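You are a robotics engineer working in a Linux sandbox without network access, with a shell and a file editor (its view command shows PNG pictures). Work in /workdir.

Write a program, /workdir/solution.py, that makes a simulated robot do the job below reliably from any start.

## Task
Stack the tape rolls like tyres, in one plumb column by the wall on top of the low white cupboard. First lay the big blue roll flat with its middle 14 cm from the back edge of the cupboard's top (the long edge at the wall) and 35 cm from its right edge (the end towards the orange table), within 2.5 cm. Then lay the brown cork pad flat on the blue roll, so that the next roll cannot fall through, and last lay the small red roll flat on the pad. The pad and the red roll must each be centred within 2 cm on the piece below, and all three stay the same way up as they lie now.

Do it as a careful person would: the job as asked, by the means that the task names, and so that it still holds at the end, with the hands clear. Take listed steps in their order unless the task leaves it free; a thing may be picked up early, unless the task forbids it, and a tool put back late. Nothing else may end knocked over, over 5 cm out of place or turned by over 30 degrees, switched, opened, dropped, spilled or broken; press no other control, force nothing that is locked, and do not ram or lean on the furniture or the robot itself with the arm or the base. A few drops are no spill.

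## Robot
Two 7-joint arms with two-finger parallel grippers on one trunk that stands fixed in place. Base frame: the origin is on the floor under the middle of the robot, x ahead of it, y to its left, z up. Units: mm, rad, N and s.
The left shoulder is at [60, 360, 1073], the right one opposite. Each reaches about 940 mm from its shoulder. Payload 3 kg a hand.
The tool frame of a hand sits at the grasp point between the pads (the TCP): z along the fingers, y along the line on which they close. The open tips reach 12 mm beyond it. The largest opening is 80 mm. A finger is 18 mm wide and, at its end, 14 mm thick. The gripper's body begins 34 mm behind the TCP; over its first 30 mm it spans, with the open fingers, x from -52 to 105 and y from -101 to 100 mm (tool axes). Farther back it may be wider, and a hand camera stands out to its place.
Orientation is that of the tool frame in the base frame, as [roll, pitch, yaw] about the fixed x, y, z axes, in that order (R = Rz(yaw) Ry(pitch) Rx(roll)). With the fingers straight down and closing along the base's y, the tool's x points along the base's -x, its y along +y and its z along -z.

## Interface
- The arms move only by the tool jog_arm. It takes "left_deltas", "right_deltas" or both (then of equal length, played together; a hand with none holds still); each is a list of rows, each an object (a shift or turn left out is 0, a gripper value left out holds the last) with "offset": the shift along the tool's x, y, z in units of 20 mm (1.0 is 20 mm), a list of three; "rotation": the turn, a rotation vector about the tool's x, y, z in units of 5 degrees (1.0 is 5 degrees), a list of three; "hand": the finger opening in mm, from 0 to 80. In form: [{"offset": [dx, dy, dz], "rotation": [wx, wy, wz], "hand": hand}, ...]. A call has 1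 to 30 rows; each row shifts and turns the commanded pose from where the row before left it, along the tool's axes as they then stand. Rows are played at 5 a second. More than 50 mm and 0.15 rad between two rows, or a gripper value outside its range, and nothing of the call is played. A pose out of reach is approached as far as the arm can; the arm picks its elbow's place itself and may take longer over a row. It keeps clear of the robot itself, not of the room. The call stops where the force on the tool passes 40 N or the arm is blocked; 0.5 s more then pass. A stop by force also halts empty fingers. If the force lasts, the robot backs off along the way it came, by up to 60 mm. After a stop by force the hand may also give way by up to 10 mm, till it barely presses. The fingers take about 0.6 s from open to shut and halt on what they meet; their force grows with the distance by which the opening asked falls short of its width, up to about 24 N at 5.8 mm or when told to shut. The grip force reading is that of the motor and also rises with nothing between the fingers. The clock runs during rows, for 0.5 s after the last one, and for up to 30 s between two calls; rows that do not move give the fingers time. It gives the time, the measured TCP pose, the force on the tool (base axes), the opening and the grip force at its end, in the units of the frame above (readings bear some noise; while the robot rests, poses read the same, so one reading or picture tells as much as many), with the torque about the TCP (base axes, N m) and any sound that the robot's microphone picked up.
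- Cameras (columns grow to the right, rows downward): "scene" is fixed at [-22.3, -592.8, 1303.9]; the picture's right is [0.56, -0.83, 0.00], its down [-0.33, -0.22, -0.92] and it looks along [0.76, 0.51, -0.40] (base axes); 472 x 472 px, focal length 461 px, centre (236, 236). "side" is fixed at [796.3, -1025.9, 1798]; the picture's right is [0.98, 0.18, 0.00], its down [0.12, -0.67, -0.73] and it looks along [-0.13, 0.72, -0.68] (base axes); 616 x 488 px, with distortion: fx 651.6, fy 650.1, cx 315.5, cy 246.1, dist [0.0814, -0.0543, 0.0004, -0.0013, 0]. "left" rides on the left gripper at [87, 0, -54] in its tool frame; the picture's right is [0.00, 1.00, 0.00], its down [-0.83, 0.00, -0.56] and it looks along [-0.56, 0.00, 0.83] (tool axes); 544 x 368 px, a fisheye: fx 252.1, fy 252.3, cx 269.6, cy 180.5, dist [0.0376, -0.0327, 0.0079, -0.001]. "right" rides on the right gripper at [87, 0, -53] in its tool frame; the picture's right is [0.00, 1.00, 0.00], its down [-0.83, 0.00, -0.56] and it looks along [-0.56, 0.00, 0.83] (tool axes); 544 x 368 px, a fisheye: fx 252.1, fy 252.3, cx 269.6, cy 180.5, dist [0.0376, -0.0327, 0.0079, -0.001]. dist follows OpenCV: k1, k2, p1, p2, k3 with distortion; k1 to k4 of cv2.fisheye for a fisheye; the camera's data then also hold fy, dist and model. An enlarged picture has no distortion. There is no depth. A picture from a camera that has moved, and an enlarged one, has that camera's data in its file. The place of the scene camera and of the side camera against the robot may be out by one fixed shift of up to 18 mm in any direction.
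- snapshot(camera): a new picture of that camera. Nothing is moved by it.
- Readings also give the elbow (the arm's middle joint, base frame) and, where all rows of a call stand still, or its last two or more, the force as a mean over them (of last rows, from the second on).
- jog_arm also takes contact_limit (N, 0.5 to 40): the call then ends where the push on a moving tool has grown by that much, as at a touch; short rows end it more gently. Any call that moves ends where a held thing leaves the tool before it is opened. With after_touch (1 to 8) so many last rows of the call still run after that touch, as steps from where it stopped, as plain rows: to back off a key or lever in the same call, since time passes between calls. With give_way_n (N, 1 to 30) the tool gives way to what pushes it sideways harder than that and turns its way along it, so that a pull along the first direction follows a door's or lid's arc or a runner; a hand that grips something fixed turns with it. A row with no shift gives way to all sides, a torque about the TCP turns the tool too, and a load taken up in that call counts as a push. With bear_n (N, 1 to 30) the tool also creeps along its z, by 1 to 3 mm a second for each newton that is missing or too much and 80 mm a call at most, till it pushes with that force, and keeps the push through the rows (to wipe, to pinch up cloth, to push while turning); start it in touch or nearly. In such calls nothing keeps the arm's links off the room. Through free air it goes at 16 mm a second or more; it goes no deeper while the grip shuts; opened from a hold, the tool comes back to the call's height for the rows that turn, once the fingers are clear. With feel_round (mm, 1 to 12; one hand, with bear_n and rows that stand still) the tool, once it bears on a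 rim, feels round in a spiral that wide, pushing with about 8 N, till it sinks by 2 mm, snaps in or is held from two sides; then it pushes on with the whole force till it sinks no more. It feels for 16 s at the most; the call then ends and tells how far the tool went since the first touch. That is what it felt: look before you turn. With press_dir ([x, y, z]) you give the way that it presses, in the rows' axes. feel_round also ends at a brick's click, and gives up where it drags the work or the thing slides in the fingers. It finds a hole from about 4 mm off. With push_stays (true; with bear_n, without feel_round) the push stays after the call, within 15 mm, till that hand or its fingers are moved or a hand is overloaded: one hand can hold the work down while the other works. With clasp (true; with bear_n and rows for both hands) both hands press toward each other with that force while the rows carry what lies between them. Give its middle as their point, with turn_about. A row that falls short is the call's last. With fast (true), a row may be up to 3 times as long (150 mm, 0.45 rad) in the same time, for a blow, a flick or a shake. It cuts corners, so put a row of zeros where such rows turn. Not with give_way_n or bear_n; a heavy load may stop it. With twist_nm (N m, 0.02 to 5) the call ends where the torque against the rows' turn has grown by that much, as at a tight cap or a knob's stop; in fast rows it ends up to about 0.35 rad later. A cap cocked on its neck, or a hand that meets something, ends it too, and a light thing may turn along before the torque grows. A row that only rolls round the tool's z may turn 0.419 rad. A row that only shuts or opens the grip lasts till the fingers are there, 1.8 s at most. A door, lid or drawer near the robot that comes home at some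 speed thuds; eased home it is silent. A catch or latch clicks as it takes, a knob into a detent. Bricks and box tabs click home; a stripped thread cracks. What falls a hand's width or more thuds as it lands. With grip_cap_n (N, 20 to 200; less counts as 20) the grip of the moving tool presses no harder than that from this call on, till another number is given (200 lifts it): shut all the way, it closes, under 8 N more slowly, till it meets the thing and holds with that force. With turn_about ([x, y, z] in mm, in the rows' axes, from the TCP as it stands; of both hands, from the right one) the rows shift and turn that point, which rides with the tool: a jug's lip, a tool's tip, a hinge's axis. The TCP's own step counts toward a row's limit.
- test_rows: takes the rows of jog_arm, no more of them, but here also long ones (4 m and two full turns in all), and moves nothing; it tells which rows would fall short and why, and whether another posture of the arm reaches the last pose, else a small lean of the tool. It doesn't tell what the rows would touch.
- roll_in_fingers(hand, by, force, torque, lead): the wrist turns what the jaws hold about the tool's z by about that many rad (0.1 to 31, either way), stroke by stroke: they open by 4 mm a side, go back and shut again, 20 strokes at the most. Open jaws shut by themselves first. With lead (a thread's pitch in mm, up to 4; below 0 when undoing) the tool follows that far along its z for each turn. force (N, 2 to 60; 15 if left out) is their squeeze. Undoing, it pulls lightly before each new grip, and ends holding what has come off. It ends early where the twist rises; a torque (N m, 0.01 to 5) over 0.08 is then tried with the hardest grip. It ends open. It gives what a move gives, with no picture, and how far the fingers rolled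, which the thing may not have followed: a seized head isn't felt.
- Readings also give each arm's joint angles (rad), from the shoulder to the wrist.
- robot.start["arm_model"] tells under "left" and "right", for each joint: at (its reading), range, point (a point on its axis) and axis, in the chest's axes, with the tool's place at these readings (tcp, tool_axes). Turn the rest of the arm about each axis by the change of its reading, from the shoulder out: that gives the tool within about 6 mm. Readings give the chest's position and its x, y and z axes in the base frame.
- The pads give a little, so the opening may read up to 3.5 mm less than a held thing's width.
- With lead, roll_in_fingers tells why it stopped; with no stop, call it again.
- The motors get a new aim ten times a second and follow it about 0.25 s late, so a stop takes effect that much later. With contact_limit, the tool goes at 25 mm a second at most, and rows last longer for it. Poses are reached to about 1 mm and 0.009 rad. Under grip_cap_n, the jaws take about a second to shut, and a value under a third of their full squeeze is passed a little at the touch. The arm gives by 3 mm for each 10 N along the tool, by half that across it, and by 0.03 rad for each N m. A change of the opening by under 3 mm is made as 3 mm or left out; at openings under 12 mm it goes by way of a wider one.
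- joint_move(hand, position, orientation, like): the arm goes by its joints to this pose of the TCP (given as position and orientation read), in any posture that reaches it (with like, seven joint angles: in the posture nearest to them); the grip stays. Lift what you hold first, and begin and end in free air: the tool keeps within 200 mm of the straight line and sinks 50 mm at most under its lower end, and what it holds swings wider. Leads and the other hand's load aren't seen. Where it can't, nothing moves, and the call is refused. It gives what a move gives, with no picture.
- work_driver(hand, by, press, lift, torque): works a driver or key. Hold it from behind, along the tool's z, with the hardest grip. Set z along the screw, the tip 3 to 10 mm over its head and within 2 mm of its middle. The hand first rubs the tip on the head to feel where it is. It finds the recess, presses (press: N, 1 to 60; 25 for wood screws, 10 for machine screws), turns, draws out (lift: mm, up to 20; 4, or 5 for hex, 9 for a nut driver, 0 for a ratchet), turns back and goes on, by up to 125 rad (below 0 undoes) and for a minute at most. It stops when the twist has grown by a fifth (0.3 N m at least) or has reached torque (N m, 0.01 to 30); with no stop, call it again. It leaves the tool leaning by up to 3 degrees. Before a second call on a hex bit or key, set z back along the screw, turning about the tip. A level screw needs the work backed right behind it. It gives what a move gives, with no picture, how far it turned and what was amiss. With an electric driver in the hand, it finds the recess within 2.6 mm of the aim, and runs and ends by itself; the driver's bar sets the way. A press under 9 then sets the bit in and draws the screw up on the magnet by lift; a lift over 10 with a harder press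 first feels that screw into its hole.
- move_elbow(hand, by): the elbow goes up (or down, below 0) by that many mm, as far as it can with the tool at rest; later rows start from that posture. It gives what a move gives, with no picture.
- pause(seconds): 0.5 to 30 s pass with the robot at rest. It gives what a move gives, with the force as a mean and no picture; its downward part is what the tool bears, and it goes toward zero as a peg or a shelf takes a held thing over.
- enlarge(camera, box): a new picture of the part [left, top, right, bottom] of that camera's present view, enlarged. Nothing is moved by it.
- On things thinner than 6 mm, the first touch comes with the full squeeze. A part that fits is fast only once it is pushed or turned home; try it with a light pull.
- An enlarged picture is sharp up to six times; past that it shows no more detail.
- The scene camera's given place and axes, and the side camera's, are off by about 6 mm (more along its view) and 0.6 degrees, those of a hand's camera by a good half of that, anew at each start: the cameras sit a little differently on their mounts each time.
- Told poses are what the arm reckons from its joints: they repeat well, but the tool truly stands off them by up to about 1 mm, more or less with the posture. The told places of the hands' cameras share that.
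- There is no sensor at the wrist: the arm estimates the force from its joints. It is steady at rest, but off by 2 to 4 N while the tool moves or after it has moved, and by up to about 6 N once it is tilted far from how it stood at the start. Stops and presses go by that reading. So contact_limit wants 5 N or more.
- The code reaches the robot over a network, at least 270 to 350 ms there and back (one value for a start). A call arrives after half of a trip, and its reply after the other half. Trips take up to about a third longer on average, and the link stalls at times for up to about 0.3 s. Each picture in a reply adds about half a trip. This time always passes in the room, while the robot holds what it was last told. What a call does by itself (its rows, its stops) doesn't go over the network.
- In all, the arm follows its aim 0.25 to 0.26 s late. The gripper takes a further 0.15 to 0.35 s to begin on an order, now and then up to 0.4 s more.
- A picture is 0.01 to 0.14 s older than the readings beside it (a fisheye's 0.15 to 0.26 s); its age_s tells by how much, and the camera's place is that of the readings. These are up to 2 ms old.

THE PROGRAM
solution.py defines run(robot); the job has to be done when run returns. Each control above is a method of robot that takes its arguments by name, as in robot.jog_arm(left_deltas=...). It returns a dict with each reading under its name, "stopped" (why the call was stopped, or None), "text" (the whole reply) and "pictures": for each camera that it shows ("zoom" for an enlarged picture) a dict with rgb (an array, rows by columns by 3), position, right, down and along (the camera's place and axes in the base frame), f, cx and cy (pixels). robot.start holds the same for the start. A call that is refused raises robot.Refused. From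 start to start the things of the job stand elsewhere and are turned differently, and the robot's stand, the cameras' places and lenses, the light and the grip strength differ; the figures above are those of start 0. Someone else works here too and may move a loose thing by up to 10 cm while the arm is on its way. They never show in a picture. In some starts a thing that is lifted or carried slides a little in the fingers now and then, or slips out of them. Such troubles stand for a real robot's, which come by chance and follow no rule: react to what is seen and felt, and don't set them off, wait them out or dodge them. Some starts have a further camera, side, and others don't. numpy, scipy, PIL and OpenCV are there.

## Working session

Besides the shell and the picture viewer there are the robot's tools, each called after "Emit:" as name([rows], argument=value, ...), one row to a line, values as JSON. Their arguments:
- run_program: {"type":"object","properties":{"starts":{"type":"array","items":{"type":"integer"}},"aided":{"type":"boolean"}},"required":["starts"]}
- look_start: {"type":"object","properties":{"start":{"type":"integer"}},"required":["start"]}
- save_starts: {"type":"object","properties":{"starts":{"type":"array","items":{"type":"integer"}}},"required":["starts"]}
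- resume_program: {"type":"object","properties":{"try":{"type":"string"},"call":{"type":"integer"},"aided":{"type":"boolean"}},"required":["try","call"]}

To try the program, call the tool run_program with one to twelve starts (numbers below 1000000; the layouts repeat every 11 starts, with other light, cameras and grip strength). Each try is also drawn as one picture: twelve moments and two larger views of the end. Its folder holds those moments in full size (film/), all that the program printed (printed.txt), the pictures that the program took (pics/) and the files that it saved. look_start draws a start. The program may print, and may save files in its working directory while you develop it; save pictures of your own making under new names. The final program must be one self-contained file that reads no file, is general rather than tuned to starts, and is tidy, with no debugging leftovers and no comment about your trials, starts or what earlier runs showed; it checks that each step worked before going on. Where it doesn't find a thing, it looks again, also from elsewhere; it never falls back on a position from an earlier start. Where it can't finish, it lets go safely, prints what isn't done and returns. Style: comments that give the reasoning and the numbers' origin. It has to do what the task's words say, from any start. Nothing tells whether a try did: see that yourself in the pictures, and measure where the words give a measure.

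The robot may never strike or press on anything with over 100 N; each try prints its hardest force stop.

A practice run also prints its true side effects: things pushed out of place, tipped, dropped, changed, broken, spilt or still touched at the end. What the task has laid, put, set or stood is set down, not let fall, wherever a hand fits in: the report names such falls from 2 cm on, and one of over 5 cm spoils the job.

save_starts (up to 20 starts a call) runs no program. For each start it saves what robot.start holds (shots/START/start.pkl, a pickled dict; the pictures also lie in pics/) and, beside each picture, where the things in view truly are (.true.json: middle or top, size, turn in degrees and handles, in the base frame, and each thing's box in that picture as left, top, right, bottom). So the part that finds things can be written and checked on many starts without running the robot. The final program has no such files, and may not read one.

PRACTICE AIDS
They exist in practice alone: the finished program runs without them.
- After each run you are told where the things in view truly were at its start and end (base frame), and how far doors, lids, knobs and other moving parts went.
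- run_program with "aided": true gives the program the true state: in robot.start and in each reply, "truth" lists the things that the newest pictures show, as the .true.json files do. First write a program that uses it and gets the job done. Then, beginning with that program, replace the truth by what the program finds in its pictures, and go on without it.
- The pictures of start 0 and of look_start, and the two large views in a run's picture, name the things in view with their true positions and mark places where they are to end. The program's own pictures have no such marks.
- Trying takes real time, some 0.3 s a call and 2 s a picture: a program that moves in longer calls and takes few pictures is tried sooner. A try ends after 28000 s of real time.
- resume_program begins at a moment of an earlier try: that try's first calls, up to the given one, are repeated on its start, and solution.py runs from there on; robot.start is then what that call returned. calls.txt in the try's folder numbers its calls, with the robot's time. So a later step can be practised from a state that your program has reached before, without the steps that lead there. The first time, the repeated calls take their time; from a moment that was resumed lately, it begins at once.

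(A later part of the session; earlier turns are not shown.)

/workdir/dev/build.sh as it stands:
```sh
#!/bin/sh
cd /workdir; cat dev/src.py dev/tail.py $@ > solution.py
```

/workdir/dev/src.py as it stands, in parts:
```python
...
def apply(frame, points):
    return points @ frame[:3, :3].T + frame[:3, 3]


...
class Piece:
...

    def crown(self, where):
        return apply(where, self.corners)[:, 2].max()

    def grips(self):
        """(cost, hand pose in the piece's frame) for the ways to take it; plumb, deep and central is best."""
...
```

```bash
cd /workdir; sed -n 1,75p runs/021_start81/trace.txt | cut -c1-190 | grep -v bystanders | tail -55
```

```text
  plan_lift [0.6s] [ 373.2 -439.7  816.1] h0 lean0 -> [ 507.4 -160.3  812.8] h0 t0
      14 jog_arm 2 t 24.6 [377.2, -360.1, 1149.2] F [-0.9, 1.8, 0.5] w 44.0 q3 -0.002 
      15 jog_arm 11 t 27.7 [372.8, -439.8, 851.6] F [-0.5, 0.8, 0.0] w 44.0 q3 -0.202 
      16 snapshot
    locate blue roll False
  sight [0.9s] blue roll False [ 373.2 -392.5  811.6] h0 t0
      17 jog_arm 11 t 32.2 [377.1, -360.2, 1150.0] F [-0.3, 0.9, -1.6] w 44.0 q3 0.002 
      18 joint_move 0 t 33.3 [376.9, -360.1, 1150.2] F [-0.2, 1.2, -1.4] w 44.0 q3 0.002 
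      19 jog_arm 2 t 35.0 [377.5, -360.1, 1150.2] F [0.1, 1.2, -1.3] w 80.0 q3 0.002 
      20 snapshot
      21 jog_arm 8 t 38.7 [377.6, -81.0, 1150.2] F [0.1, 2.4, -1.0] w 80.0 q3 0.424 
      22 joint_move 0 t 41.3 [377.6, -80.3, 1150.4] F [-0.3, -0.7, -0.5] w 80.0 q3 0.016 
      23 snapshot
  sight [0.3s] red roll True [361.  -94.9 810.7] h0 t0
  sight [0.1s] cork pad True [ 387.3 -257.6  809.5] h103 t0
  sight [1.0s] blue roll True [ 446.6 -440.9  811.4] h-0 t0
  next_step [0.0s] ===== blue roll -> [ 507.4 -160.3  812.8]
  plan_lift [0.5s] [ 446.6 -488.1  815.9] h-0 lean0 -> [ 507.4 -160.3  812.8] h-0 t0
      25 jog_arm 2 t 46.0 [377.6, -80.6, 1150.5] F [-0.2, 0.2, -1.0] w 44.0 q3 0.017 
      26 jog_arm 18 t 50.4 [446.6, -488.2, 851.0] F [0.0, 1.8, -0.3] w 44.0 q3 -0.628 
      27 snapshot
  sight [0.1s] blue roll True [ 448.1 -440.4  812.2] h-0 t0
  plan_lift [0.4s] [ 448.1 -487.6  816.7] h-0 lean0 -> [ 507.4 -160.3  812.8] h-0 t0
      29 jog_arm 2 t 53.2 [447.8, -486.9, 841.7] F [0.4, 1.4, 0.9] w 44.0 q3 -0.602 
      30 jog_arm 17 t 57.4 [448.3, -487.1, 816.2] F [0.1, 0.6, 0.9] w 44.0 q3 -0.553 
      31 jog_arm 2 t 59.2 [448.3, -487.0, 816.3] F [0.2, 0.5, 1.0] w 18.6 q3 -0.553 
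      32 snapshot
  see_held [0.1s] blue roll True [ 448.4 -440.6  812.3] h0 t1 grip [ -0.4 -47.    4.9]
  route [0.6s] [[(448, -487, 837), (445, -443, 837)], [(445, -428, 851), (442, -384, 853), (440, -339, 853), (446, -298, 853), (469, -264, 853), (491, -230, 849)]]
      33 jog_arm 5 t 62.5 [445.6, -442.7, 837.4] F [0.3, -1.4, -1.3] w 18.4 q3 -0.628 
      34 snapshot
  see_held [0.1s] blue roll True [ 446.1 -396.4  833.5] h-0 t1 grip [ -0.2 -46.8   4.6]
      35 jog_arm 19 t 64.8 [443.3, -396.7, 853.5] F [1.7, -0.2, 0.8] w 0.0 q3 -0.614 STOP stopped in row 5 (right hand): the held thing left the tool; the commanded pose is now the
      36 jog_arm 4 t 66.4 [443.3, -396.8, 883.3] F [0.6, 0.0, -0.2] w 0.0 q3 -0.604 
      37 jog_arm 10 t 69.5 [377.0, -359.8, 1150.5] F [0.6, 1.5, -1.2] w 0.0 q3 -0.33 
      38 joint_move 0 t 71.2 [377.2, -360.0, 1150.5] F [-0.3, 1.3, 0.0] w 0.0 q3 0.002 
      39 jog_arm 2 t 73.0 [377.3, -360.2, 1150.3] F [0.1, 1.3, 0.1] w 80.0 q3 0.002 
      40 snapshot
      41 jog_arm 8 t 76.0 [376.8, -79.6, 1150.7] F [0.1, 0.5, 0.4] w 80.0 q3 0.429 
      42 joint_move 0 t 77.9 [377.1, -80.7, 1150.5] F [0.4, 0.6, 0.7] w 80.0 q3 0.014 
      43 snapshot
  sight [0.3s] red roll True [360.8 -94.9 810.8] h0 t0
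  sight [0.1s] cork pad True [ 387.2 -257.8  809.9] h103 t0
  sight [0.3s] blue roll True [ 445.  -360.5  811.9] h-0 t0
  next_step [0.0s] ===== blue roll -> [ 507.4 -160.3  812.8]
  plan_lift [0.7s] [ 445.  -407.7  816.4] h-0 lean0 -> [ 507.4 -160.3  812.8] h-0 t0
      45 jog_arm 2 t 82.0 [377.0, -80.6, 1150.7] F [0.4, 0.8, 0.6] w 44.0 q3 0.014 
      46 jog_arm 16 t 86.1 [445.9, -408.0, 851.4] F [0.8, 1.3, 1.0] w 44.0 q3 -0.501 
      47 snapshot
  sight [0.2s] blue roll True [ 446.9 -360.3  812.3] h-0 t0
  plan_lift [0.7s] [ 446.9 -407.5  816.8] h-0 lean0 -> [ 507.4 -160.3  812.8] h-0 t0
      49 jog_arm 2 t 89.1 [447.3, -407.7, 842.4] F [0.7, 1.3, 1.5] w 44.0 q3 -0.489 
      50 jog_arm 17 t 93.4 [447.3, -407.4, 816.4] F [0.7, 0.5, 1.5] w 44.0 q3 -0.414 
      51 jog_arm 2 t 95.2 [447.2, -407.5, 816.5] F [0.9, 0.4, 1.8] w 18.6 q3 -0.414 
      52 snapshot
```

View /workdir/runs/021_start74/film.png

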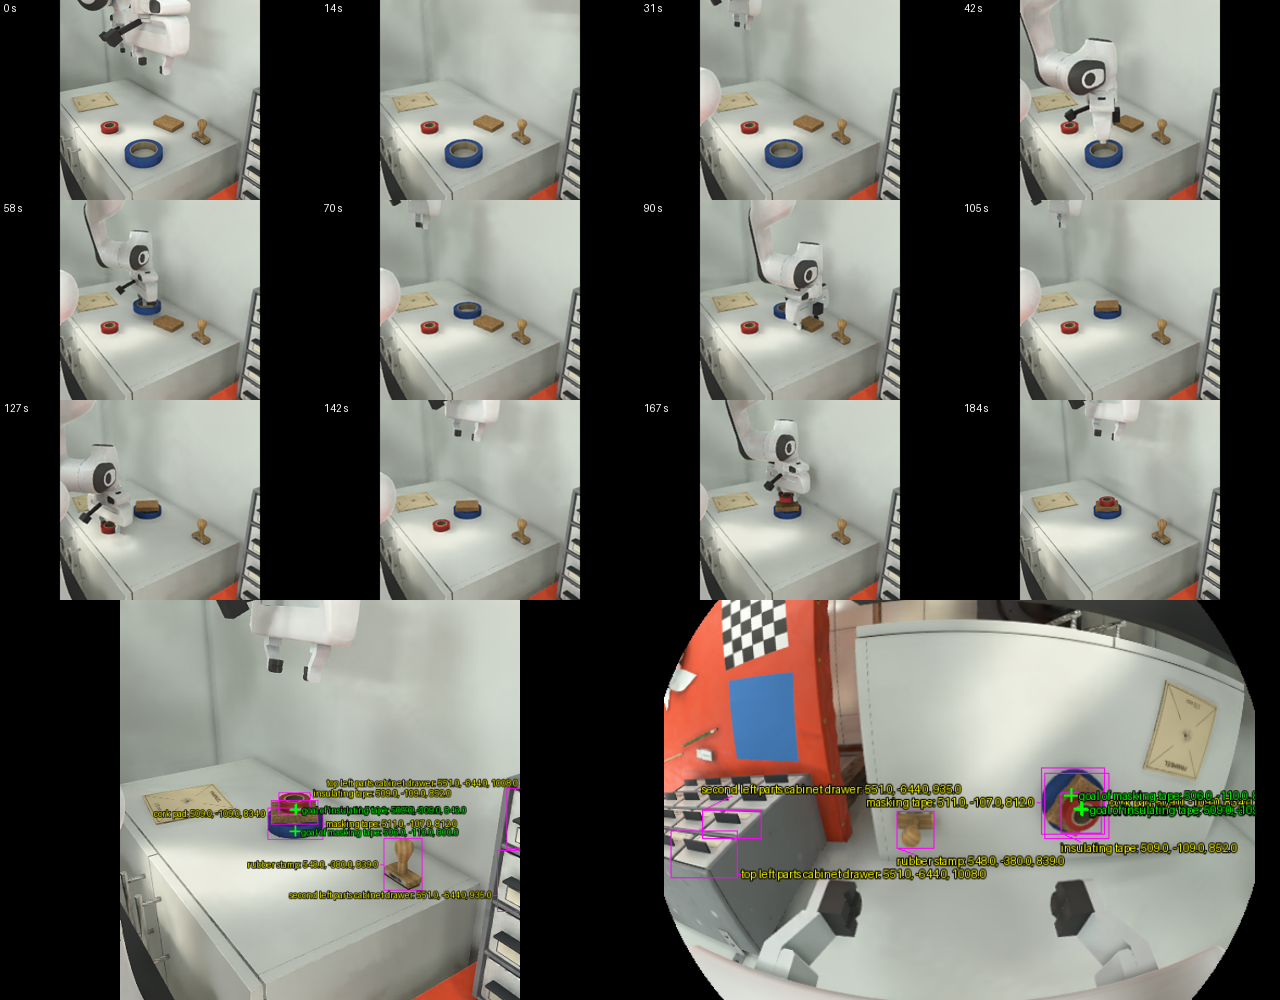

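```bash
cd /workdir; cp dev/src.py solution.py; python3 -m py_compile solution.py && echo compiled; python3 -m pyflakes solution.py 2>&1 | head; awk 'length>120' solution.py | wc -l; wc -l solution.py; grep -n -i -E "open\(|pickle|truth|trial|debug|start [0-9]|earlier|print\(" solution.py
python3 - <<'E'
import ast,collections
t=ast.parse(open('/workdir/solution.py').read())
defs=[n.name for n in ast.walk(t) if isinstance(n,(ast.FunctionDef,ast.ClassDef))]
for n in t.body:
    if isinstance(n,ast.Assign):
        defs+=[x.id for tg in n.targets for x in ast.walk(tg) if isinstance(x,ast.Name)]
use=collections.Counter([n.id for n in ast.walk(t) if isinstance(n,ast.Name) and isinstance(n.ctx,ast.Load)]+[n.attr for n in ast.walk(t) if isinstance(n,ast.Attribute) and isinstance(n.ctx,ast.Load)])
print('unused:',[d for d in defs if not use[d]])
E
```

```text
compiled
python3.13: No module named pyflakes
0
1058 solution.py
1055:        print("Done: the blue roll, the cork pad and the red roll stand in one column.")
1058:        print(f"Stopped: {trouble}. Not in place: {', '.join(piece.name for piece in job.undone())}.")
unused: ['run', '__init__', 'crown', '__init__', '__init__', '__init__', '__init__', '__init__']
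```

Emit:
run_program(starts=[1001,1002,1003,1004,1005,1006,1007,1008,1009,1010,1011])

```text
start 1001: the program ran to its end; ended at 147 s after 81 calls; force stops 0; side effects: none; picture: runs/022_start1001/film.png
truly, at the start (base frame, mm): masking tape middle [651.0, -256.0, 812.0], turned 92.0 degrees; cupboard top top [748.0, -60.0, 800.0], turned -90.0 degrees; cork pad middle [679.0, -129.0, 809.0], turned 161.0 degrees; insulating tape middle [634.0, 15.0, 809.0], turned -59.0 degrees; square plywood template middle [675.0, 164.0, 802.0], turned -97.0 degrees
truly, at the end (base frame, mm): masking tape middle [810.0, -112.0, 812.0], turned 90.0 degrees; cupboard top top [748.0, -60.0, 800.0], turned -90.0 degrees; cork pad middle [810.0, -112.0, 834.0], turned 161.0 degrees; insulating tape middle [810.0, -112.0, 852.0], turned -59.0 degrees; rubber stamp middle [848.0, -380.0, 839.0], turned -90.0 degrees; top left parts cabinet drawer middle [851.0, -645.0, 1008.0], slid to 0.0 (shut 0.0, open 125.0); second left parts cabinet drawer middle [851.0, -645.0, 935.0], slid to 0.0 (shut 0.0, open 125.0)
truly, parts that move: top left parts cabinet drawer slides from 0 (shut) to 125 (open) mm: 0 at the start, 0 to 0 on the way, 0 at the end; second left parts cabinet drawer slides from 0 (shut) to 125 (open) mm: 0 at the start, 0 to 0 on the way, 0 at the end; third left parts cabinet drawer slides from 0 (shut) to 125 (open) mm: 0 at the start, 0 to 0 on the way, 0 at the end; bottom left parts cabinet drawer slides from 0 (shut) to 125 (open) mm: 0 at the start, 0 to 0 on the way, 0 at the end; right cupboard door turns from 0 (shut) to 108 (open) degrees: 0 at the start, 0 to 0 on the way, 0 at the end; bottom second parts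 cabinet drawer slides from 0 (shut) to 125 (open) mm: 0 at the start, 0 to 0 on the way, 0 at the end; top second parts cabinet drawer slides from 0 (shut) to 125 (open) mm: 0 at the start, 0 to 0 on the way, 0 at the end; left cupboard door turns from 0 (shut) to 108 (open) degrees: 0 at the start, 0 to 0 on the way, 0 at the end
Done: the blue roll, the cork pad and the red roll stand in one column.

start 1002: the program ran to its end; ended at 206 s after 115 calls; force stops 0; side effects: none; picture: runs/022_start1002/film.png
truly, at the start (base frame, mm): masking tape middle [334.0, -367.0, 812.0], turned -16.0 degrees; cupboard top top [448.0, -60.0, 800.0], turned -90.0 degrees; cork pad middle [352.0, -86.0, 809.0], turned 95.0 degrees; insulating tape middle [449.0, -238.0, 809.0], turned 153.0 degrees; top left parts cabinet drawer middle [551.0, -645.0, 1008.0], slid to 0.0 (shut 0.0, open 125.0); second left parts cabinet drawer middle [551.0, -645.0, 935.0], slid to 0.0 (shut 0.0, open 125.0); top second parts cabinet drawer middle [551.0, -742.0, 1008.0], slid to 0.0 (shut 0.0, open 125.0); third left parts cabinet drawer middle [551.0, -645.0, 862.0], slid to 0.0 (shut 0.0, open 125.0); second second parts cabinet drawer middle [551.0, -742.0, 935.0], slid to 0.0 (shut 0.0, open 125.0); square plywood template middle [375.0, 84.0, 802.0], turned -97.0 degrees; rubber stamp middle [548.0, -380.0, 839.0], turned -90.0 degrees; third second parts cabinet drawer middle [551.0, -742.0, 862.0], slid to 0.0 (shut 0.0, open 125.0); bottom left parts cabinet drawer middle [551.0, -645.0, 789.0], slid to 0.0 (shut 0.0, open 125.0); top third parts cabinet drawer middle [551.0, -839.0, 1008.0], slid to 0.0 (shut 0.0, open 125.0); blue paper square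 middle [360.0, -690.0, 760.0], its own corners [[283.0, -598.0, 760.0], [268.0, -767.0, 761.0], [437.0, -782.0, 761.0], [452.0, -613.0, 760.0]], 100% lying open; second third parts cabinet drawer middle [551.0, -839.0, 935.0], slid to 0.0 (shut 0.0, open 125.0)
truly, at the end (base frame, mm): masking tape middle [505.0, -112.0, 812.0], turned -39.0 degrees; cupboard top top [448.0, -60.0, 800.0], turned -90.0 degrees; cork pad middle [505.0, -112.0, 834.0], turned 94.0 degrees; insulating tape middle [505.0, -112.0, 852.0], turned 153.0 degrees; rubber stamp middle [548.0, -380.0, 839.0], turned -90.0 degrees; top left parts cabinet drawer middle [551.0, -645.0, 1008.0], slid to 0.0 (shut 0.0, open 125.0); second left parts cabinet drawer middle [551.0, -645.0, 935.0], slid to 0.0 (shut 0.0, open 125.0)
truly, parts that move: top left parts cabinet drawer slides from 0 (shut) to 125 (open) mm: 0 at the start, 0 to 0 on the way, 0 at the end; second left parts cabinet drawer slides from 0 (shut) to 125 (open) mm: 0 at the start, 0 to 0 on the way, 0 at the end; top second parts cabinet drawer slides from 0 (shut) to 125 (open) mm: 0 at the start, 0 to 0 on the way, 0 at the end; third left parts cabinet drawer slides from 0 (shut) to 125 (open) mm: 0 at the start, 0 to 0 on the way, 0 at the end; second second parts cabinet drawer slides from 0 (shut) to 125 (open) mm: 0 at the start, 0 to 0 on the way, 0 at the end; third second parts cabinet drawer slides from 0 (shut) to 125 (open) mm: 0 at the start, 0 to 0 on the way, 0 at the end; bottom left parts cabinet drawer slides from 0 (shut) to 125 (open) mm: 0 at the start, 0 to 0 on the way, 0 at the end; top third parts cabinet drawer slides from 0 (shut) to 125 (open) mm: 0 at the start, 0 to 0 on the way, 0 at the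 end
Done: the blue roll, the cork pad and the red roll stand in one column.

start 1003: the program ran to its end; ended at 145 s after 80 calls; force stops 0; side effects: none; picture: runs/022_start1003/film.png
truly, at the start (base frame, mm): masking tape middle [516.0, -364.0, 812.0], turned 176.0 degrees; cupboard top top [648.0, -60.0, 800.0], turned -90.0 degrees; cork pad middle [582.0, -68.0, 809.0], turned 178.0 degrees; insulating tape middle [664.0, -261.0, 809.0], turned -3.0 degrees; square plywood template middle [575.0, 96.0, 802.0], turned -97.0 degrees; rubber stamp middle [748.0, -380.0, 839.0], turned -90.0 degrees; top left parts cabinet drawer middle [751.0, -644.0, 1008.0], slid to 0.0 (shut 0.0, open 125.0); second left parts cabinet drawer middle [751.0, -644.0, 935.0], slid to 0.0 (shut 0.0, open 125.0); third left parts cabinet drawer middle [751.0, -644.0, 862.0], slid to 0.0 (shut 0.0, open 125.0); blue paper square middle [560.0, -690.0, 760.0], its own corners [[483.0, -598.0, 760.0], [468.0, -767.0, 761.0], [637.0, -782.0, 761.0], [652.0, -613.0, 760.0]], 100% lying open
truly, at the end (base frame, mm): masking tape middle [714.0, -109.0, 812.0], turned 173.0 degrees; cupboard top top [648.0, -60.0, 800.0], turned -90.0 degrees; cork pad middle [714.0, -108.0, 834.0], turned 178.0 degrees; insulating tape middle [716.0, -109.0, 852.0], turned -3.0 degrees; rubber stamp middle [748.0, -380.0, 839.0], turned -90.0 degrees; top left parts cabinet drawer middle [751.0, -644.0, 1008.0], slid to 0.0 (shut 0.0, open 125.0); second left parts cabinet drawer middle [751.0, -644.0, 935.0], slid to 0.0 (shut 0.0, open 125.0)
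truly, parts that move: top left parts cabinet drawer slides from 0 (shut) to 125 (open) mm: 0 at the start, 0 to 0 on the way, 0 at the end; second left parts cabinet drawer slides from 0 (shut) to 125 (open) mm: 0 at the start, 0 to 0 on the way, 0 at the end; third left parts cabinet drawer slides from 0 (shut) to 125 (open) mm: 0 at the start, 0 to 0 on the way, 0 at the end; bottom left parts cabinet drawer slides from 0 (shut) to 125 (open) mm: 0 at the start, 0 to 0 on the way, 0 at the end; third second parts cabinet drawer slides from 0 (shut) to 125 (open) mm: 0 at the start, 0 to 0 on the way, 0 at the end; bottom second parts cabinet drawer slides from 0 (shut) to 125 (open) mm: 0 at the start, 0 to 0 on the way, 0 at the end; second second parts cabinet drawer slides from 0 (shut) to 125 (open) mm: 0 at the start, 0 to 0 on the way, 0 at the end; top second parts cabinet drawer slides from 0 (shut) to 125 (open) mm: 0 at the start, 0 to 0 on the way, 0 at the end
Done: the blue roll, the cork pad and the red roll stand in one column.

start 1004: the program ran to its end; ended at 152 s after 83 calls; force stops 0; side effects: none; picture: runs/022_start1004/film.png
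truly, at the start (base frame, mm): masking tape middle [368.0, -418.0, 812.0], turned -90.0 degrees; cupboard top top [448.0, -60.0, 800.0], turned -90.0 degrees; cork pad middle [415.0, -289.0, 809.0], turned 24.0 degrees; insulating tape middle [330.0, -171.0, 809.0], turned 127.0 degrees; square plywood template middle [375.0, 57.0, 802.0], turned -97.0 degrees; top left parts cabinet drawer middle [551.0, -644.0, 1008.0], slid to 0.0 (shut 0.0, open 125.0); rubber stamp middle [548.0, -380.0, 839.0], turned -90.0 degrees; second left parts cabinet drawer middle [551.0, -644.0, 935.0], slid to 0.0 (shut 0.0, open 125.0); third left parts cabinet drawer middle [551.0, -644.0, 862.0], slid to 0.0 (shut 0.0, open 125.0); top second parts cabinet drawer middle [551.0, -741.0, 1008.0], slid to 0.0 (shut 0.0, open 125.0); second second parts cabinet drawer middle [551.0, -741.0, 935.0], slid to 0.0 (shut 0.0, open 125.0); bottom left parts cabinet drawer middle [551.0, -644.0, 789.0], slid to 0.0 (shut 0.0, open 125.0); third second parts cabinet drawer middle [551.0, -741.0, 862.0], slid to 0.0 (shut 0.0, open 125.0); blue paper square middle [360.0, -690.0, 760.0], its own corners [[283.0, -598.0, 760.0], [268.0, -767.0, 761.0], [437.0, -782.0, 761.0], [452.0, -613.0, 760.0]], 100% lying open
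truly, at the end (base frame, mm): masking tape middle [510.0, -109.0, 812.0], turned -113.0 degrees; cupboard top top [448.0, -60.0, 800.0], turned -90.0 degrees; cork pad middle [509.0, -109.0, 834.0], turned 24.0 degrees; insulating tape middle [509.0, -110.0, 852.0], turned 127.0 degrees; rubber stamp middle [548.0, -380.0, 839.0], turned -90.0 degrees; top left parts cabinet drawer middle [551.0, -644.0, 1008.0], slid to 0.0 (shut 0.0, open 125.0); second left parts cabinet drawer middle [551.0, -644.0, 935.0], slid to 0.0 (shut 0.0, open 125.0)
truly, parts that move: top left parts cabinet drawer slides from 0 (shut) to 125 (open) mm: 0 at the start, 0 to 0 on the way, 0 at the end; second left parts cabinet drawer slides from 0 (shut) to 125 (open) mm: 0 at the start, 0 to 0 on the way, 0 at the end; third left parts cabinet drawer slides from 0 (shut) to 125 (open) mm: 0 at the start, 0 to 0 on the way, 0 at the end; top second parts cabinet drawer slides from 0 (shut) to 125 (open) mm: 0 at the start, 0 to 0 on the way, 0 at the end; second second parts cabinet drawer slides from 0 (shut) to 125 (open) mm: 0 at the start, 0 to 0 on the way, 0 at the end; bottom left parts cabinet drawer slides from 0 (shut) to 125 (open) mm: 0 at the start, 0 to 0 on the way, 0 at the end; third second parts cabinet drawer slides from 0 (shut) to 125 (open) mm: 0 at the start, 0 to 0 on the way, 0 at the end; bottom second parts cabinet drawer slides from 0 (shut) to 125 (open) mm: 0 at the start, 0 to 0 on the way, 0 at the end
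Done: the blue roll, the cork pad and the red roll stand in one column.

start 1005: the program ran to its end; ended at 173 s after 91 calls; force stops 0; side effects: none; picture: runs/022_start1005/film.png
truly, at the start (base frame, mm): masking tape middle [375.0, -392.0, 812.0], turned -4.0 degrees; cupboard top top [448.0, -110.0, 800.0], turned -90.0 degrees; cork pad middle [389.0, -257.0, 809.0], turned -76.0 degrees; insulating tape middle [362.0, -94.0, 809.0], turned -54.0 degrees; square plywood template middle [375.0, 72.0, 802.0], turned -97.0 degrees; rubber stamp middle [548.0, -430.0, 839.0], turned -90.0 degrees; top left parts cabinet drawer middle [551.0, -694.0, 1008.0], slid to 0.0 (shut 0.0, open 125.0); second left parts cabinet drawer middle [551.0, -694.0, 935.0], slid to 0.0 (shut 0.0, open 125.0); third left parts cabinet drawer middle [551.0, -694.0, 862.0], slid to 0.0 (shut 0.0, open 125.0); top second parts cabinet drawer middle [551.0, -792.0, 1008.0], slid to 0.0 (shut 0.0, open 125.0)
truly, at the end (base frame, mm): masking tape middle [509.0, -158.0, 812.0], turned -4.0 degrees; cupboard top top [448.0, -110.0, 800.0], turned -90.0 degrees; cork pad middle [510.0, -158.0, 834.0], turned -99.0 degrees; insulating tape middle [509.0, -158.0, 852.0], turned -55.0 degrees; rubber stamp middle [548.0, -430.0, 839.0], turned -90.0 degrees; top left parts cabinet drawer middle [551.0, -694.0, 1008.0], slid to 0.0 (shut 0.0, open 125.0); second left parts cabinet drawer middle [551.0, -694.0, 935.0], slid to 0.0 (shut 0.0, open 125.0)
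truly, parts that move: top left parts cabinet drawer slides from 0 (shut) to 125 (open) mm: 0 at the start, 0 to 0 on the way, 0 at the end; second left parts cabinet drawer slides from 0 (shut) to 125 (open) mm: 0 at the start, 0 to 0 on the way, 0 at the end; third left parts cabinet drawer slides from 0 (shut) to 125 (open) mm: 0 at the start, 0 to 0 on the way, 0 at the end; top second parts cabinet drawer slides from 0 (shut) to 125 (open) mm: 0 at the start, 0 to 0 on the way, 0 at the end; bottom left parts cabinet drawer slides from 0 (shut) to 125 (open) mm: 0 at the start, 0 to 0 on the way, 0 at the end; third second parts cabinet drawer slides from 0 (shut) to 125 (open) mm: 0 at the start, 0 to 0 on the way, 0 at the end; bottom second parts cabinet drawer slides from 0 (shut) to 125 (open) mm: 0 at the start, 0 to 0 on the way, 0 at the end; second second parts cabinet drawer slides from 0 (shut) to 125 (open) mm: 0 at the start, 0 to 0 on the way, 0 at the end
Done: the blue roll, the cork pad and the red roll stand in one column.

start 1006: the program ran to its end; ended at 151 s after 84 calls; force stops 0; side effects: none; picture: runs/022_start1006/film.png
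truly, at the start (base frame, mm): masking tape middle [514.0, -139.0, 812.0], turned 1.0 degrees; cupboard top top [448.0, -60.0, 800.0], turned -90.0 degrees; cork pad middle [345.0, -64.0, 809.0], turned -114.0 degrees; insulating tape middle [450.0, 71.0, 809.0], turned 97.0 degrees; rubber stamp middle [548.0, -380.0, 839.0], turned -90.0 degrees; top left parts cabinet drawer middle [551.0, -645.0, 1008.0], slid to 0.0 (shut 0.0, open 125.0); square plywood template middle [343.0, 235.0, 802.0], turned -97.0 degrees; second left parts cabinet drawer middle [551.0, -645.0, 935.0], slid to 0.0 (shut 0.0, open 125.0); third left parts cabinet drawer middle [551.0, -645.0, 862.0], slid to 0.0 (shut 0.0, open 125.0); top second parts cabinet drawer middle [551.0, -742.0, 1008.0], slid to 0.0 (shut 0.0, open 125.0); second second parts cabinet drawer middle [551.0, -742.0, 935.0], slid to 0.0 (shut 0.0, open 125.0); bottom left parts cabinet drawer middle [551.0, -645.0, 789.0], slid to 0.0 (shut 0.0, open 125.0)
truly, at the end (base frame, mm): masking tape middle [502.0, -110.0, 812.0], turned 50.0 degrees; cupboard top top [448.0, -60.0, 800.0], turned -90.0 degrees; cork pad middle [501.0, -110.0, 834.0], turned -115.0 degrees; insulating tape middle [501.0, -111.0, 852.0], turned 97.0 degrees; rubber stamp middle [548.0, -380.0, 839.0], turned -90.0 degrees; top left parts cabinet drawer middle [551.0, -645.0, 1008.0], slid to 0.0 (shut 0.0, open 125.0); second left parts cabinet drawer middle [551.0, -645.0, 935.0], slid to 0.0 (shut 0.0, open 125.0)
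truly, parts that move: top left parts cabinet drawer slides from 0 (shut) to 125 (open) mm: 0 at the start, 0 to 0 on the way, 0 at the end; second left parts cabinet drawer slides from 0 (shut) to 125 (open) mm: 0 at the start, 0 to 0 on the way, 0 at the end; third left parts cabinet drawer slides from 0 (shut) to 125 (open) mm: 0 at the start, 0 to 0 on the way, 0 at the end; top second parts cabinet drawer slides from 0 (shut) to 125 (open) mm: 0 at the start, 0 to 0 on the way, 0 at the end; second second parts cabinet drawer slides from 0 (shut) to 125 (open) mm: 0 at the start, 0 to 0 on the way, 0 at the end; bottom left parts cabinet drawer slides from 0 (shut) to 125 (open) mm: 0 at the start, 0 to 0 on the way, 0 at the end; right cupboard door turns from 0 (shut) to 108 (open) degrees: 0 at the start, 0 to 0 on the way, 0 at the end; left cupboard door turns from 0 (shut) to 108 (open) degrees: 0 at the start, 0 to 0 on the way, 0 at the end
Done: the blue roll, the cork pad and the red roll stand in one column.

start 1007: the program ran to its end; ended at 301 s after 166 calls; force stops 0; side effects: none; picture: runs/022_start1007/film.png
truly, at the start (base frame, mm): masking tape middle [400.0, -342.0, 812.0], turned 90.0 degrees; cupboard top top [498.0, -60.0, 800.0], turned -90.0 degrees; cork pad middle [436.0, -167.0, 809.0], turned 118.0 degrees; insulating tape middle [360.0, -55.0, 809.0], turned -72.0 degrees; rubber stamp middle [598.0, -380.0, 839.0], turned -90.0 degrees; top left parts cabinet drawer middle [601.0, -644.0, 1008.0], slid to 0.0 (shut 0.0, open 125.0); square plywood template middle [425.0, 174.0, 802.0], turned -97.0 degrees; second left parts cabinet drawer middle [601.0, -644.0, 935.0], slid to 0.0 (shut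 0.0, open 125.0); third left parts cabinet drawer middle [601.0, -644.0, 862.0], slid to 0.0 (shut 0.0, open 125.0); bottom left parts cabinet drawer middle [601.0, -644.0, 789.0], slid to 0.0 (shut 0.0, open 125.0); blue paper square middle [410.0, -690.0, 760.0], its own corners [[333.0, -598.0, 760.0], [318.0, -767.0, 761.0], [487.0, -782.0, 761.0], [502.0, -613.0, 760.0]], 100% lying open; top second parts cabinet drawer middle [601.0, -741.0, 1008.0], slid to 0.0 (shut 0.0, open 125.0); second second parts cabinet drawer middle [601.0, -741.0, 935.0], slid to 0.0 (shut 0.0, open 125.0)
truly, at the end (base frame, mm): masking tape middle [559.0, -109.0, 812.0], turned 135.0 degrees; cupboard top top [498.0, -60.0, 800.0], turned -90.0 degrees; cork pad middle [559.0, -109.0, 834.0], turned 89.0 degrees; insulating tape middle [560.0, -110.0, 852.0], turned -73.0 degrees; rubber stamp middle [598.0, -380.0, 839.0], turned -90.0 degrees; top left parts cabinet drawer middle [601.0, -644.0, 1008.0], slid to 0.0 (shut 0.0, open 125.0); second left parts cabinet drawer middle [601.0, -644.0, 935.0], slid to 0.0 (shut 0.0, open 125.0)
truly, parts that move: top left parts cabinet drawer slides from 0 (shut) to 125 (open) mm: 0 at the start, 0 to 0 on the way, 0 at the end; second left parts cabinet drawer slides from 0 (shut) to 125 (open) mm: 0 at the start, 0 to 0 on the way, 0 at the end; third left parts cabinet drawer slides from 0 (shut) to 125 (open) mm: 0 at the start, 0 to 0 on the way, 0 at the end; bottom left parts cabinet drawer slides from 0 (shut) to 125 (open) mm: 0 at the start, 0 to 0 on the way, 0 at the end; top second parts cabinet drawer slides from 0 (shut) to 125 (open) mm: 0 at the start, 0 to 0 on the way, 0 at the end; second second parts cabinet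 drawer slides from 0 (shut) to 125 (open) mm: 0 at the start, 0 to 0 on the way, 0 at the end; third second parts cabinet drawer slides from 0 (shut) to 125 (open) mm: 0 at the start, 0 to 0 on the way, 0 at the end; bottom second parts cabinet drawer slides from 0 (shut) to 125 (open) mm: 0 at the start, 0 to 0 on the way, 0 at the end
Done: the blue roll, the cork pad and the red roll stand in one column.

start 1008: the program ran to its end; ended at 142 s after 78 calls; force stops 0; side effects: none; picture: runs/022_start1008/film.png
truly, at the start (base frame, mm): masking tape middle [477.0, -228.0, 812.0], turned -8.0 degrees; cupboard top top [448.0, -110.0, 800.0], turned -90.0 degrees; cork pad middle [370.0, -54.0, 809.0], turned 92.0 degrees; insulating tape middle [357.0, 44.0, 809.0], turned -21.0 degrees; rubber stamp middle [548.0, -430.0, 839.0], turned -90.0 degrees; top left parts cabinet drawer middle [551.0, -694.0, 1008.0], slid to 0.0 (shut 0.0, open 125.0); second left parts cabinet drawer middle [551.0, -694.0, 935.0], slid to 0.0 (shut 0.0, open 125.0); square plywood template middle [342.0, 185.0, 802.0], turned -97.0 degrees; third left parts cabinet drawer middle [551.0, -694.0, 862.0], slid to 0.0 (shut 0.0, open 125.0); bottom left parts cabinet drawer middle [551.0, -694.0, 789.0], slid to 0.0 (shut 0.0, open 125.0); third second parts cabinet drawer middle [551.0, -792.0, 862.0], slid to 0.0 (shut 0.0, open 125.0)
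truly, at the end (base frame, mm): masking tape middle [510.0, -167.0, 812.0], turned -8.0 degrees; cupboard top top [448.0, -110.0, 800.0], turned -90.0 degrees; cork pad middle [510.0, -166.0, 834.0], turned 91.0 degrees; insulating tape middle [511.0, -166.0, 852.0], turned -44.0 degrees; rubber stamp middle [548.0, -430.0, 839.0], turned -90.0 degrees; top left parts cabinet drawer middle [551.0, -694.0, 1008.0], slid to 0.0 (shut 0.0, open 125.0); second left parts cabinet drawer middle [551.0, -694.0, 935.0], slid to 0.0 (shut 0.0, open 125.0)
truly, parts that move: top left parts cabinet drawer slides from 0 (shut) to 125 (open) mm: 0 at the start, 0 to 0 on the way, 0 at the end; second left parts cabinet drawer slides from 0 (shut) to 125 (open) mm: 0 at the start, 0 to 0 on the way, 0 at the end; third left parts cabinet drawer slides from 0 (shut) to 125 (open) mm: 0 at the start, 0 to 0 on the way, 0 at the end; bottom left parts cabinet drawer slides from 0 (shut) to 125 (open) mm: 0 at the start, 0 to 0 on the way, 0 at the end; third second parts cabinet drawer slides from 0 (shut) to 125 (open) mm: 0 at the start, 0 to 0 on the way, 0 at the end; left cupboard door turns from 0 (shut) to 108 (open) degrees: 0 at the start, 0 to 0 on the way, 0 at the end
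Done: the blue roll, the cork pad and the red roll stand in one column.

start 1009: the program ran to its end; ended at 152 s after 83 calls; force stops 0; side effects: none; picture: runs/022_start1009/film.png
truly, at the start (base frame, mm): masking tape middle [346.0, -351.0, 812.0], turned -88.0 degrees; cupboard top top [448.0, -60.0, 800.0], turned -90.0 degrees; cork pad middle [519.0, -239.0, 809.0], turned -76.0 degrees; insulating tape middle [328.0, -148.0, 809.0], turned -131.0 degrees; rubber stamp middle [548.0, -380.0, 839.0], turned -90.0 degrees; top left parts cabinet drawer middle [551.0, -644.0, 1008.0], slid to 0.0 (shut 0.0, open 125.0); second left parts cabinet drawer middle [551.0, -644.0, 935.0], slid to 0.0 (shut 0.0, open 125.0); third left parts cabinet drawer middle [551.0, -644.0, 862.0], slid to 0.0 (shut 0.0, open 125.0); square plywood template middle [375.0, 130.0, 802.0], turned -97.0 degrees; top second parts cabinet drawer middle [551.0, -741.0, 1008.0], slid to 0.0 (shut 0.0, open 125.0); second second parts cabinet drawer middle [551.0, -741.0, 935.0], slid to 0.0 (shut 0.0, open 125.0); bottom left parts cabinet drawer middle [551.0, -644.0, 789.0], slid to 0.0 (shut 0.0, open 125.0); third second parts cabinet drawer middle [551.0, -741.0, 862.0], slid to 0.0 (shut 0.0, open 125.0); blue paper square middle [360.0, -690.0, 760.0], its own corners [[283.0, -598.0, 760.0], [268.0, -767.0, 761.0], [437.0, -782.0, 761.0], [452.0, -613.0, 760.0]], 100% lying open; bottom second parts cabinet drawer middle [551.0, -741.0, 789.0], slid to 0.0 (shut 0.0, open 125.0)
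truly, at the end (base frame, mm): masking tape middle [505.0, -110.0, 812.0], turned -89.0 degrees; cupboard top top [448.0, -60.0, 800.0], turned -90.0 degrees; cork pad middle [505.0, -111.0, 834.0], turned -76.0 degrees; insulating tape middle [506.0, -111.0, 852.0], turned -131.0 degrees; rubber stamp middle [548.0, -380.0, 839.0], turned -90.0 degrees; top left parts cabinet drawer middle [551.0, -644.0, 1008.0], slid to 0.0 (shut 0.0, open 125.0); second left parts cabinet drawer middle [551.0, -644.0, 935.0], slid to 0.0 (shut 0.0, open 125.0)
truly, parts that move: top left parts cabinet drawer slides from 0 (shut) to 125 (open) mm: 0 at the start, 0 to 0 on the way, 0 at the end; second left parts cabinet drawer slides from 0 (shut) to 125 (open) mm: 0 at the start, 0 to 0 on the way, 0 at the end; third left parts cabinet drawer slides from 0 (shut) to 125 (open) mm: 0 at the start, 0 to 0 on the way, 0 at the end; top second parts cabinet drawer slides from 0 (shut) to 125 (open) mm: 0 at the start, 0 to 0 on the way, 0 at the end; second second parts cabinet drawer slides from 0 (shut) to 125 (open) mm: 0 at the start, 0 to 0 on the way, 0 at the end; bottom left parts cabinet drawer slides from 0 (shut) to 125 (open) mm: 0 at the start, 0 to 0 on the way, 0 at the end; third second parts cabinet drawer slides from 0 (shut) to 125 (open) mm: 0 at the start, 0 to 0 on the way, 0 at the end; bottom second parts cabinet drawer slides from 0 (shut) to 125 (open) mm: 0 at the start, 0 to 0 on the way, 0 at the end
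Done: the blue roll, the cork pad and the red roll stand in one column.

start 1010: the program ran to its end; ended at 237 s after 134 calls; force stops 0; side effects: none; picture: runs/022_start1010/film.png
truly, at the start (base frame, mm): masking tape middle [483.0, -464.0, 812.0], turned 89.0 degrees; cupboard top top [498.0, -110.0, 800.0], turned -90.0 degrees; cork pad middle [422.0, -317.0, 809.0], turned -108.0 degrees; insulating tape middle [408.0, -114.0, 809.0], turned -170.0 degrees; top left parts cabinet drawer middle [601.0, -695.0, 1008.0], slid to 0.0 (shut 0.0, open 125.0); second left parts cabinet drawer middle [601.0, -695.0, 935.0], slid to 0.0 (shut 0.0, open 125.0); square plywood template middle [425.0, 23.0, 802.0], turned -97.0 degrees; top second parts cabinet drawer middle [601.0, -792.0, 1008.0], slid to 0.0 (shut 0.0, open 125.0); third left parts cabinet drawer middle [601.0, -695.0, 862.0], slid to 0.0 (shut 0.0, open 125.0); second second parts cabinet drawer middle [601.0, -792.0, 935.0], slid to 0.0 (shut 0.0, open 125.0); blue paper square middle [410.0, -740.0, 760.0], its own corners [[333.0, -648.0, 760.0], [318.0, -817.0, 761.0], [487.0, -832.0, 761.0], [502.0, -663.0, 760.0]], 100% lying open; rubber stamp middle [598.0, -430.0, 839.0], turned -90.0 degrees; bottom left parts cabinet drawer middle [601.0, -695.0, 789.0], slid to 0.0 (shut 0.0, open 125.0); third second parts cabinet drawer middle [601.0, -792.0, 862.0], slid to 0.0 (shut 0.0, open 125.0); chequered paper square middle [205.0, -745.0, 760.0], its own corners [[114.0, -666.0, 761.0], [126.0, -836.0, 760.0], [296.0, -824.0, 760.0], [284.0, -654.0, 760.0]], 100% lying open; top third parts cabinet drawer middle [601.0, -889.0, 1008.0], slid to 0.0 (shut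 0.0, open 125.0)
truly, at the end (base frame, mm): masking tape middle [560.0, -159.0, 812.0], turned 85.0 degrees; cupboard top top [498.0, -110.0, 800.0], turned -90.0 degrees; cork pad middle [559.0, -160.0, 834.0], turned -139.0 degrees; insulating tape middle [560.0, -159.0, 852.0], turned -170.0 degrees; rubber stamp middle [598.0, -430.0, 839.0], turned -90.0 degrees; top left parts cabinet drawer middle [601.0, -695.0, 1008.0], slid to 0.0 (shut 0.0, open 125.0); second left parts cabinet drawer middle [601.0, -695.0, 935.0], slid to 0.0 (shut 0.0, open 125.0)
truly, parts that move: top left parts cabinet drawer slides from 0 (shut) to 125 (open) mm: 0 at the start, 0 to 0 on the way, 0 at the end; second left parts cabinet drawer slides from 0 (shut) to 125 (open) mm: 0 at the start, 0 to 0 on the way, 0 at the end; top second parts cabinet drawer slides from 0 (shut) to 125 (open) mm: 0 at the start, 0 to 0 on the way, 0 at the end; third left parts cabinet drawer slides from 0 (shut) to 125 (open) mm: 0 at the start, 0 to 0 on the way, 0 at the end; second second parts cabinet drawer slides from 0 (shut) to 125 (open) mm: 0 at the start, 0 to 0 on the way, 0 at the end; bottom left parts cabinet drawer slides from 0 (shut) to 125 (open) mm: 0 at the start, 0 to 0 on the way, 0 at the end; third second parts cabinet drawer slides from 0 (shut) to 125 (open) mm: 0 at the start, 0 to 0 on the way, 0 at the end; top third parts cabinet drawer slides from 0 (shut) to 125 (open) mm: 0 at the start, 0 to 0 on the way, 0 at the end
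Done: the blue roll, the cork pad and the red roll stand in one column.

start 1011: the program ran to its end; ended at 147 s after 81 calls; force stops 0; side effects: none; picture: runs/022_start1011/film.png
truly, at the start (base frame, mm): masking tape middle [444.0, -246.0, 812.0], turned -20.0 degrees; cupboard top top [448.0, -60.0, 800.0], turned -90.0 degrees; cork pad middle [322.0, -240.0, 809.0], turned 95.0 degrees; insulating tape middle [372.0, -107.0, 809.0], turned -17.0 degrees; rubber stamp middle [548.0, -380.0, 839.0], turned -90.0 degrees; top left parts cabinet drawer middle [551.0, -644.0, 1008.0], slid to 0.0 (shut 0.0, open 125.0); second left parts cabinet drawer middle [551.0, -644.0, 935.0], slid to 0.0 (shut 0.0, open 125.0); third left parts cabinet drawer middle [551.0, -644.0, 862.0], slid to 0.0 (shut 0.0, open 125.0); square plywood template middle [375.0, 111.0, 802.0], turned -97.0 degrees; top second parts cabinet drawer middle [551.0, -741.0, 1008.0], slid to 0.0 (shut 0.0, open 125.0); bottom left parts cabinet drawer middle [551.0, -644.0, 789.0], slid to 0.0 (shut 0.0, open 125.0); second second parts cabinet drawer middle [551.0, -741.0, 935.0], slid to 0.0 (shut 0.0, open 125.0); blue paper square middle [360.0, -690.0, 760.0], its own corners [[283.0, -598.0, 760.0], [268.0, -767.0, 761.0], [437.0, -782.0, 761.0], [452.0, -613.0, 760.0]], 100% lying open; third second parts cabinet drawer middle [551.0, -741.0, 862.0], slid to 0.0 (shut 0.0, open 125.0); bottom second parts cabinet drawer middle [551.0, -741.0, 789.0], slid to 0.0 (shut 0.0, open 125.0); top third parts cabinet drawer middle [551.0, -838.0, 1008.0], slid to 0.0 (shut 0.0, open 125.0)
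truly, at the end (base frame, mm): masking tape middle [504.0, -111.0, 812.0], turned -21.0 degrees; cupboard top top [448.0, -60.0, 800.0], turned -90.0 degrees; cork pad middle [504.0, -111.0, 834.0], turned 94.0 degrees; insulating tape middle [505.0, -110.0, 852.0], turned -17.0 degrees; rubber stamp middle [548.0, -380.0, 839.0], turned -90.0 degrees; top left parts cabinet drawer middle [551.0, -644.0, 1008.0], slid to 0.0 (shut 0.0, open 125.0); second left parts cabinet drawer middle [551.0, -644.0, 935.0], slid to 0.0 (shut 0.0, open 125.0)
truly, parts that move: top left parts cabinet drawer slides from 0 (shut) to 125 (open) mm: 0 at the start, 0 to 0 on the way, 0 at the end; second left parts cabinet drawer slides from 0 (shut) to 125 (open) mm: 0 at the start, 0 to 0 on the way, 0 at the end; third left parts cabinet drawer slides from 0 (shut) to 125 (open) mm: 0 at the start, 0 to 0 on the way, 0 at the end; top second parts cabinet drawer slides from 0 (shut) to 125 (open) mm: 0 at the start, 0 to 0 on the way, 0 at the end; bottom left parts cabinet drawer slides from 0 (shut) to 125 (open) mm: 0 at the start, 0 to 0 on the way, 0 at the end; second second parts cabinet drawer slides from 0 (shut) to 125 (open) mm: 0 at the start, 0 to 0 on the way, 0 at the end; third second parts cabinet drawer slides from 0 (shut) to 125 (open) mm: 0 at the start, 0 to 0 on the way, 0 at the end; bottom second parts cabinet drawer slides from 0 (shut) to 125 (open) mm: 0 at the start, 0 to 0 on the way, 0 at the end
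Done: the blue roll, the cork pad and the red roll stand in one column.
```

```bash
cd /workdir; head -5 runs/022_start1007/calls.txt | cut -c1-300; for s in 1002 1005 1007 1010; do echo "== $s"; grep -n -i -E "left the|stopped|thud" runs/022_start$s/calls.txt | cut -c1-200 | head -20; done; ls runs/022_start1007 runs/022_start1007/film
```

```text
1 2.3 s joint_move
2 3.7 s jog_arm
3 5.5 s jog_arm
4 5.8 s snapshot
5 8.4 s jog_arm
== 1002
== 1005
== 1007
== 1010
runs/022_start1007:
calls.txt
film
film.png
pics
printed.txt
solution.py

runs/022_start1007/film:
00_0s.png
01_18s.png
02_35s.png
03_59s.png
04_77s.png
05_99s.png
06_120s.png
07_147s.png
08_174s.png
09_218s.png
10_260s.png
11_301s.png
```

View /workdir/runs/022_start1007/film.png

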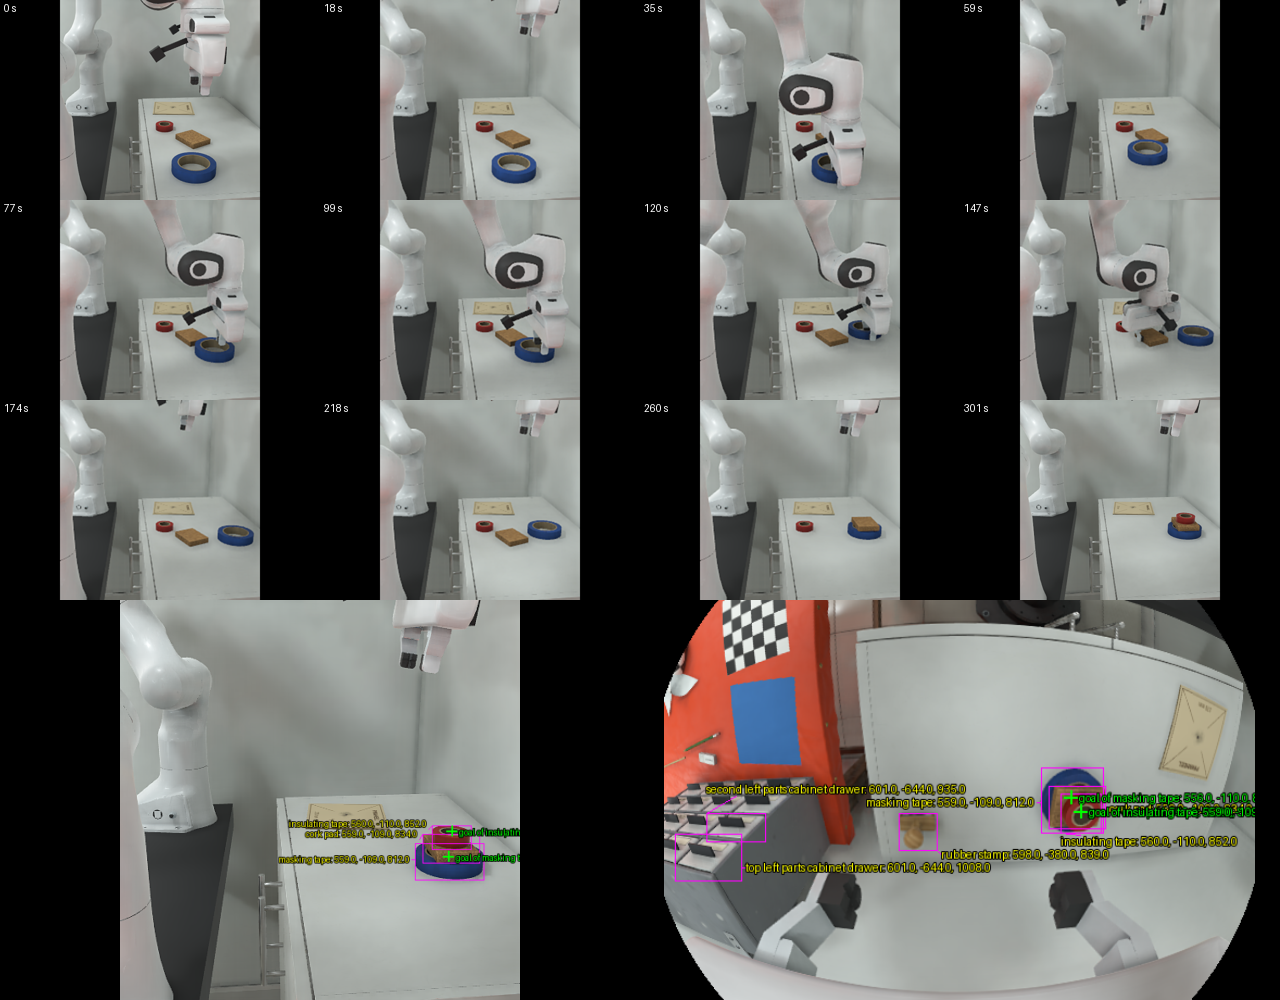

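```bash
cd /workdir; python3 - <<'E'
s=open('dev/src.py').read()
old='''    def crown(self, where):
        return apply(where, self.corners)[:, 2].max()

'''
assert old in s
open('dev/src.py','w').write(s.replace(old,''))
E
grep -n crown dev/src.py; sh dev/build.sh
```

```text
(no output)
```

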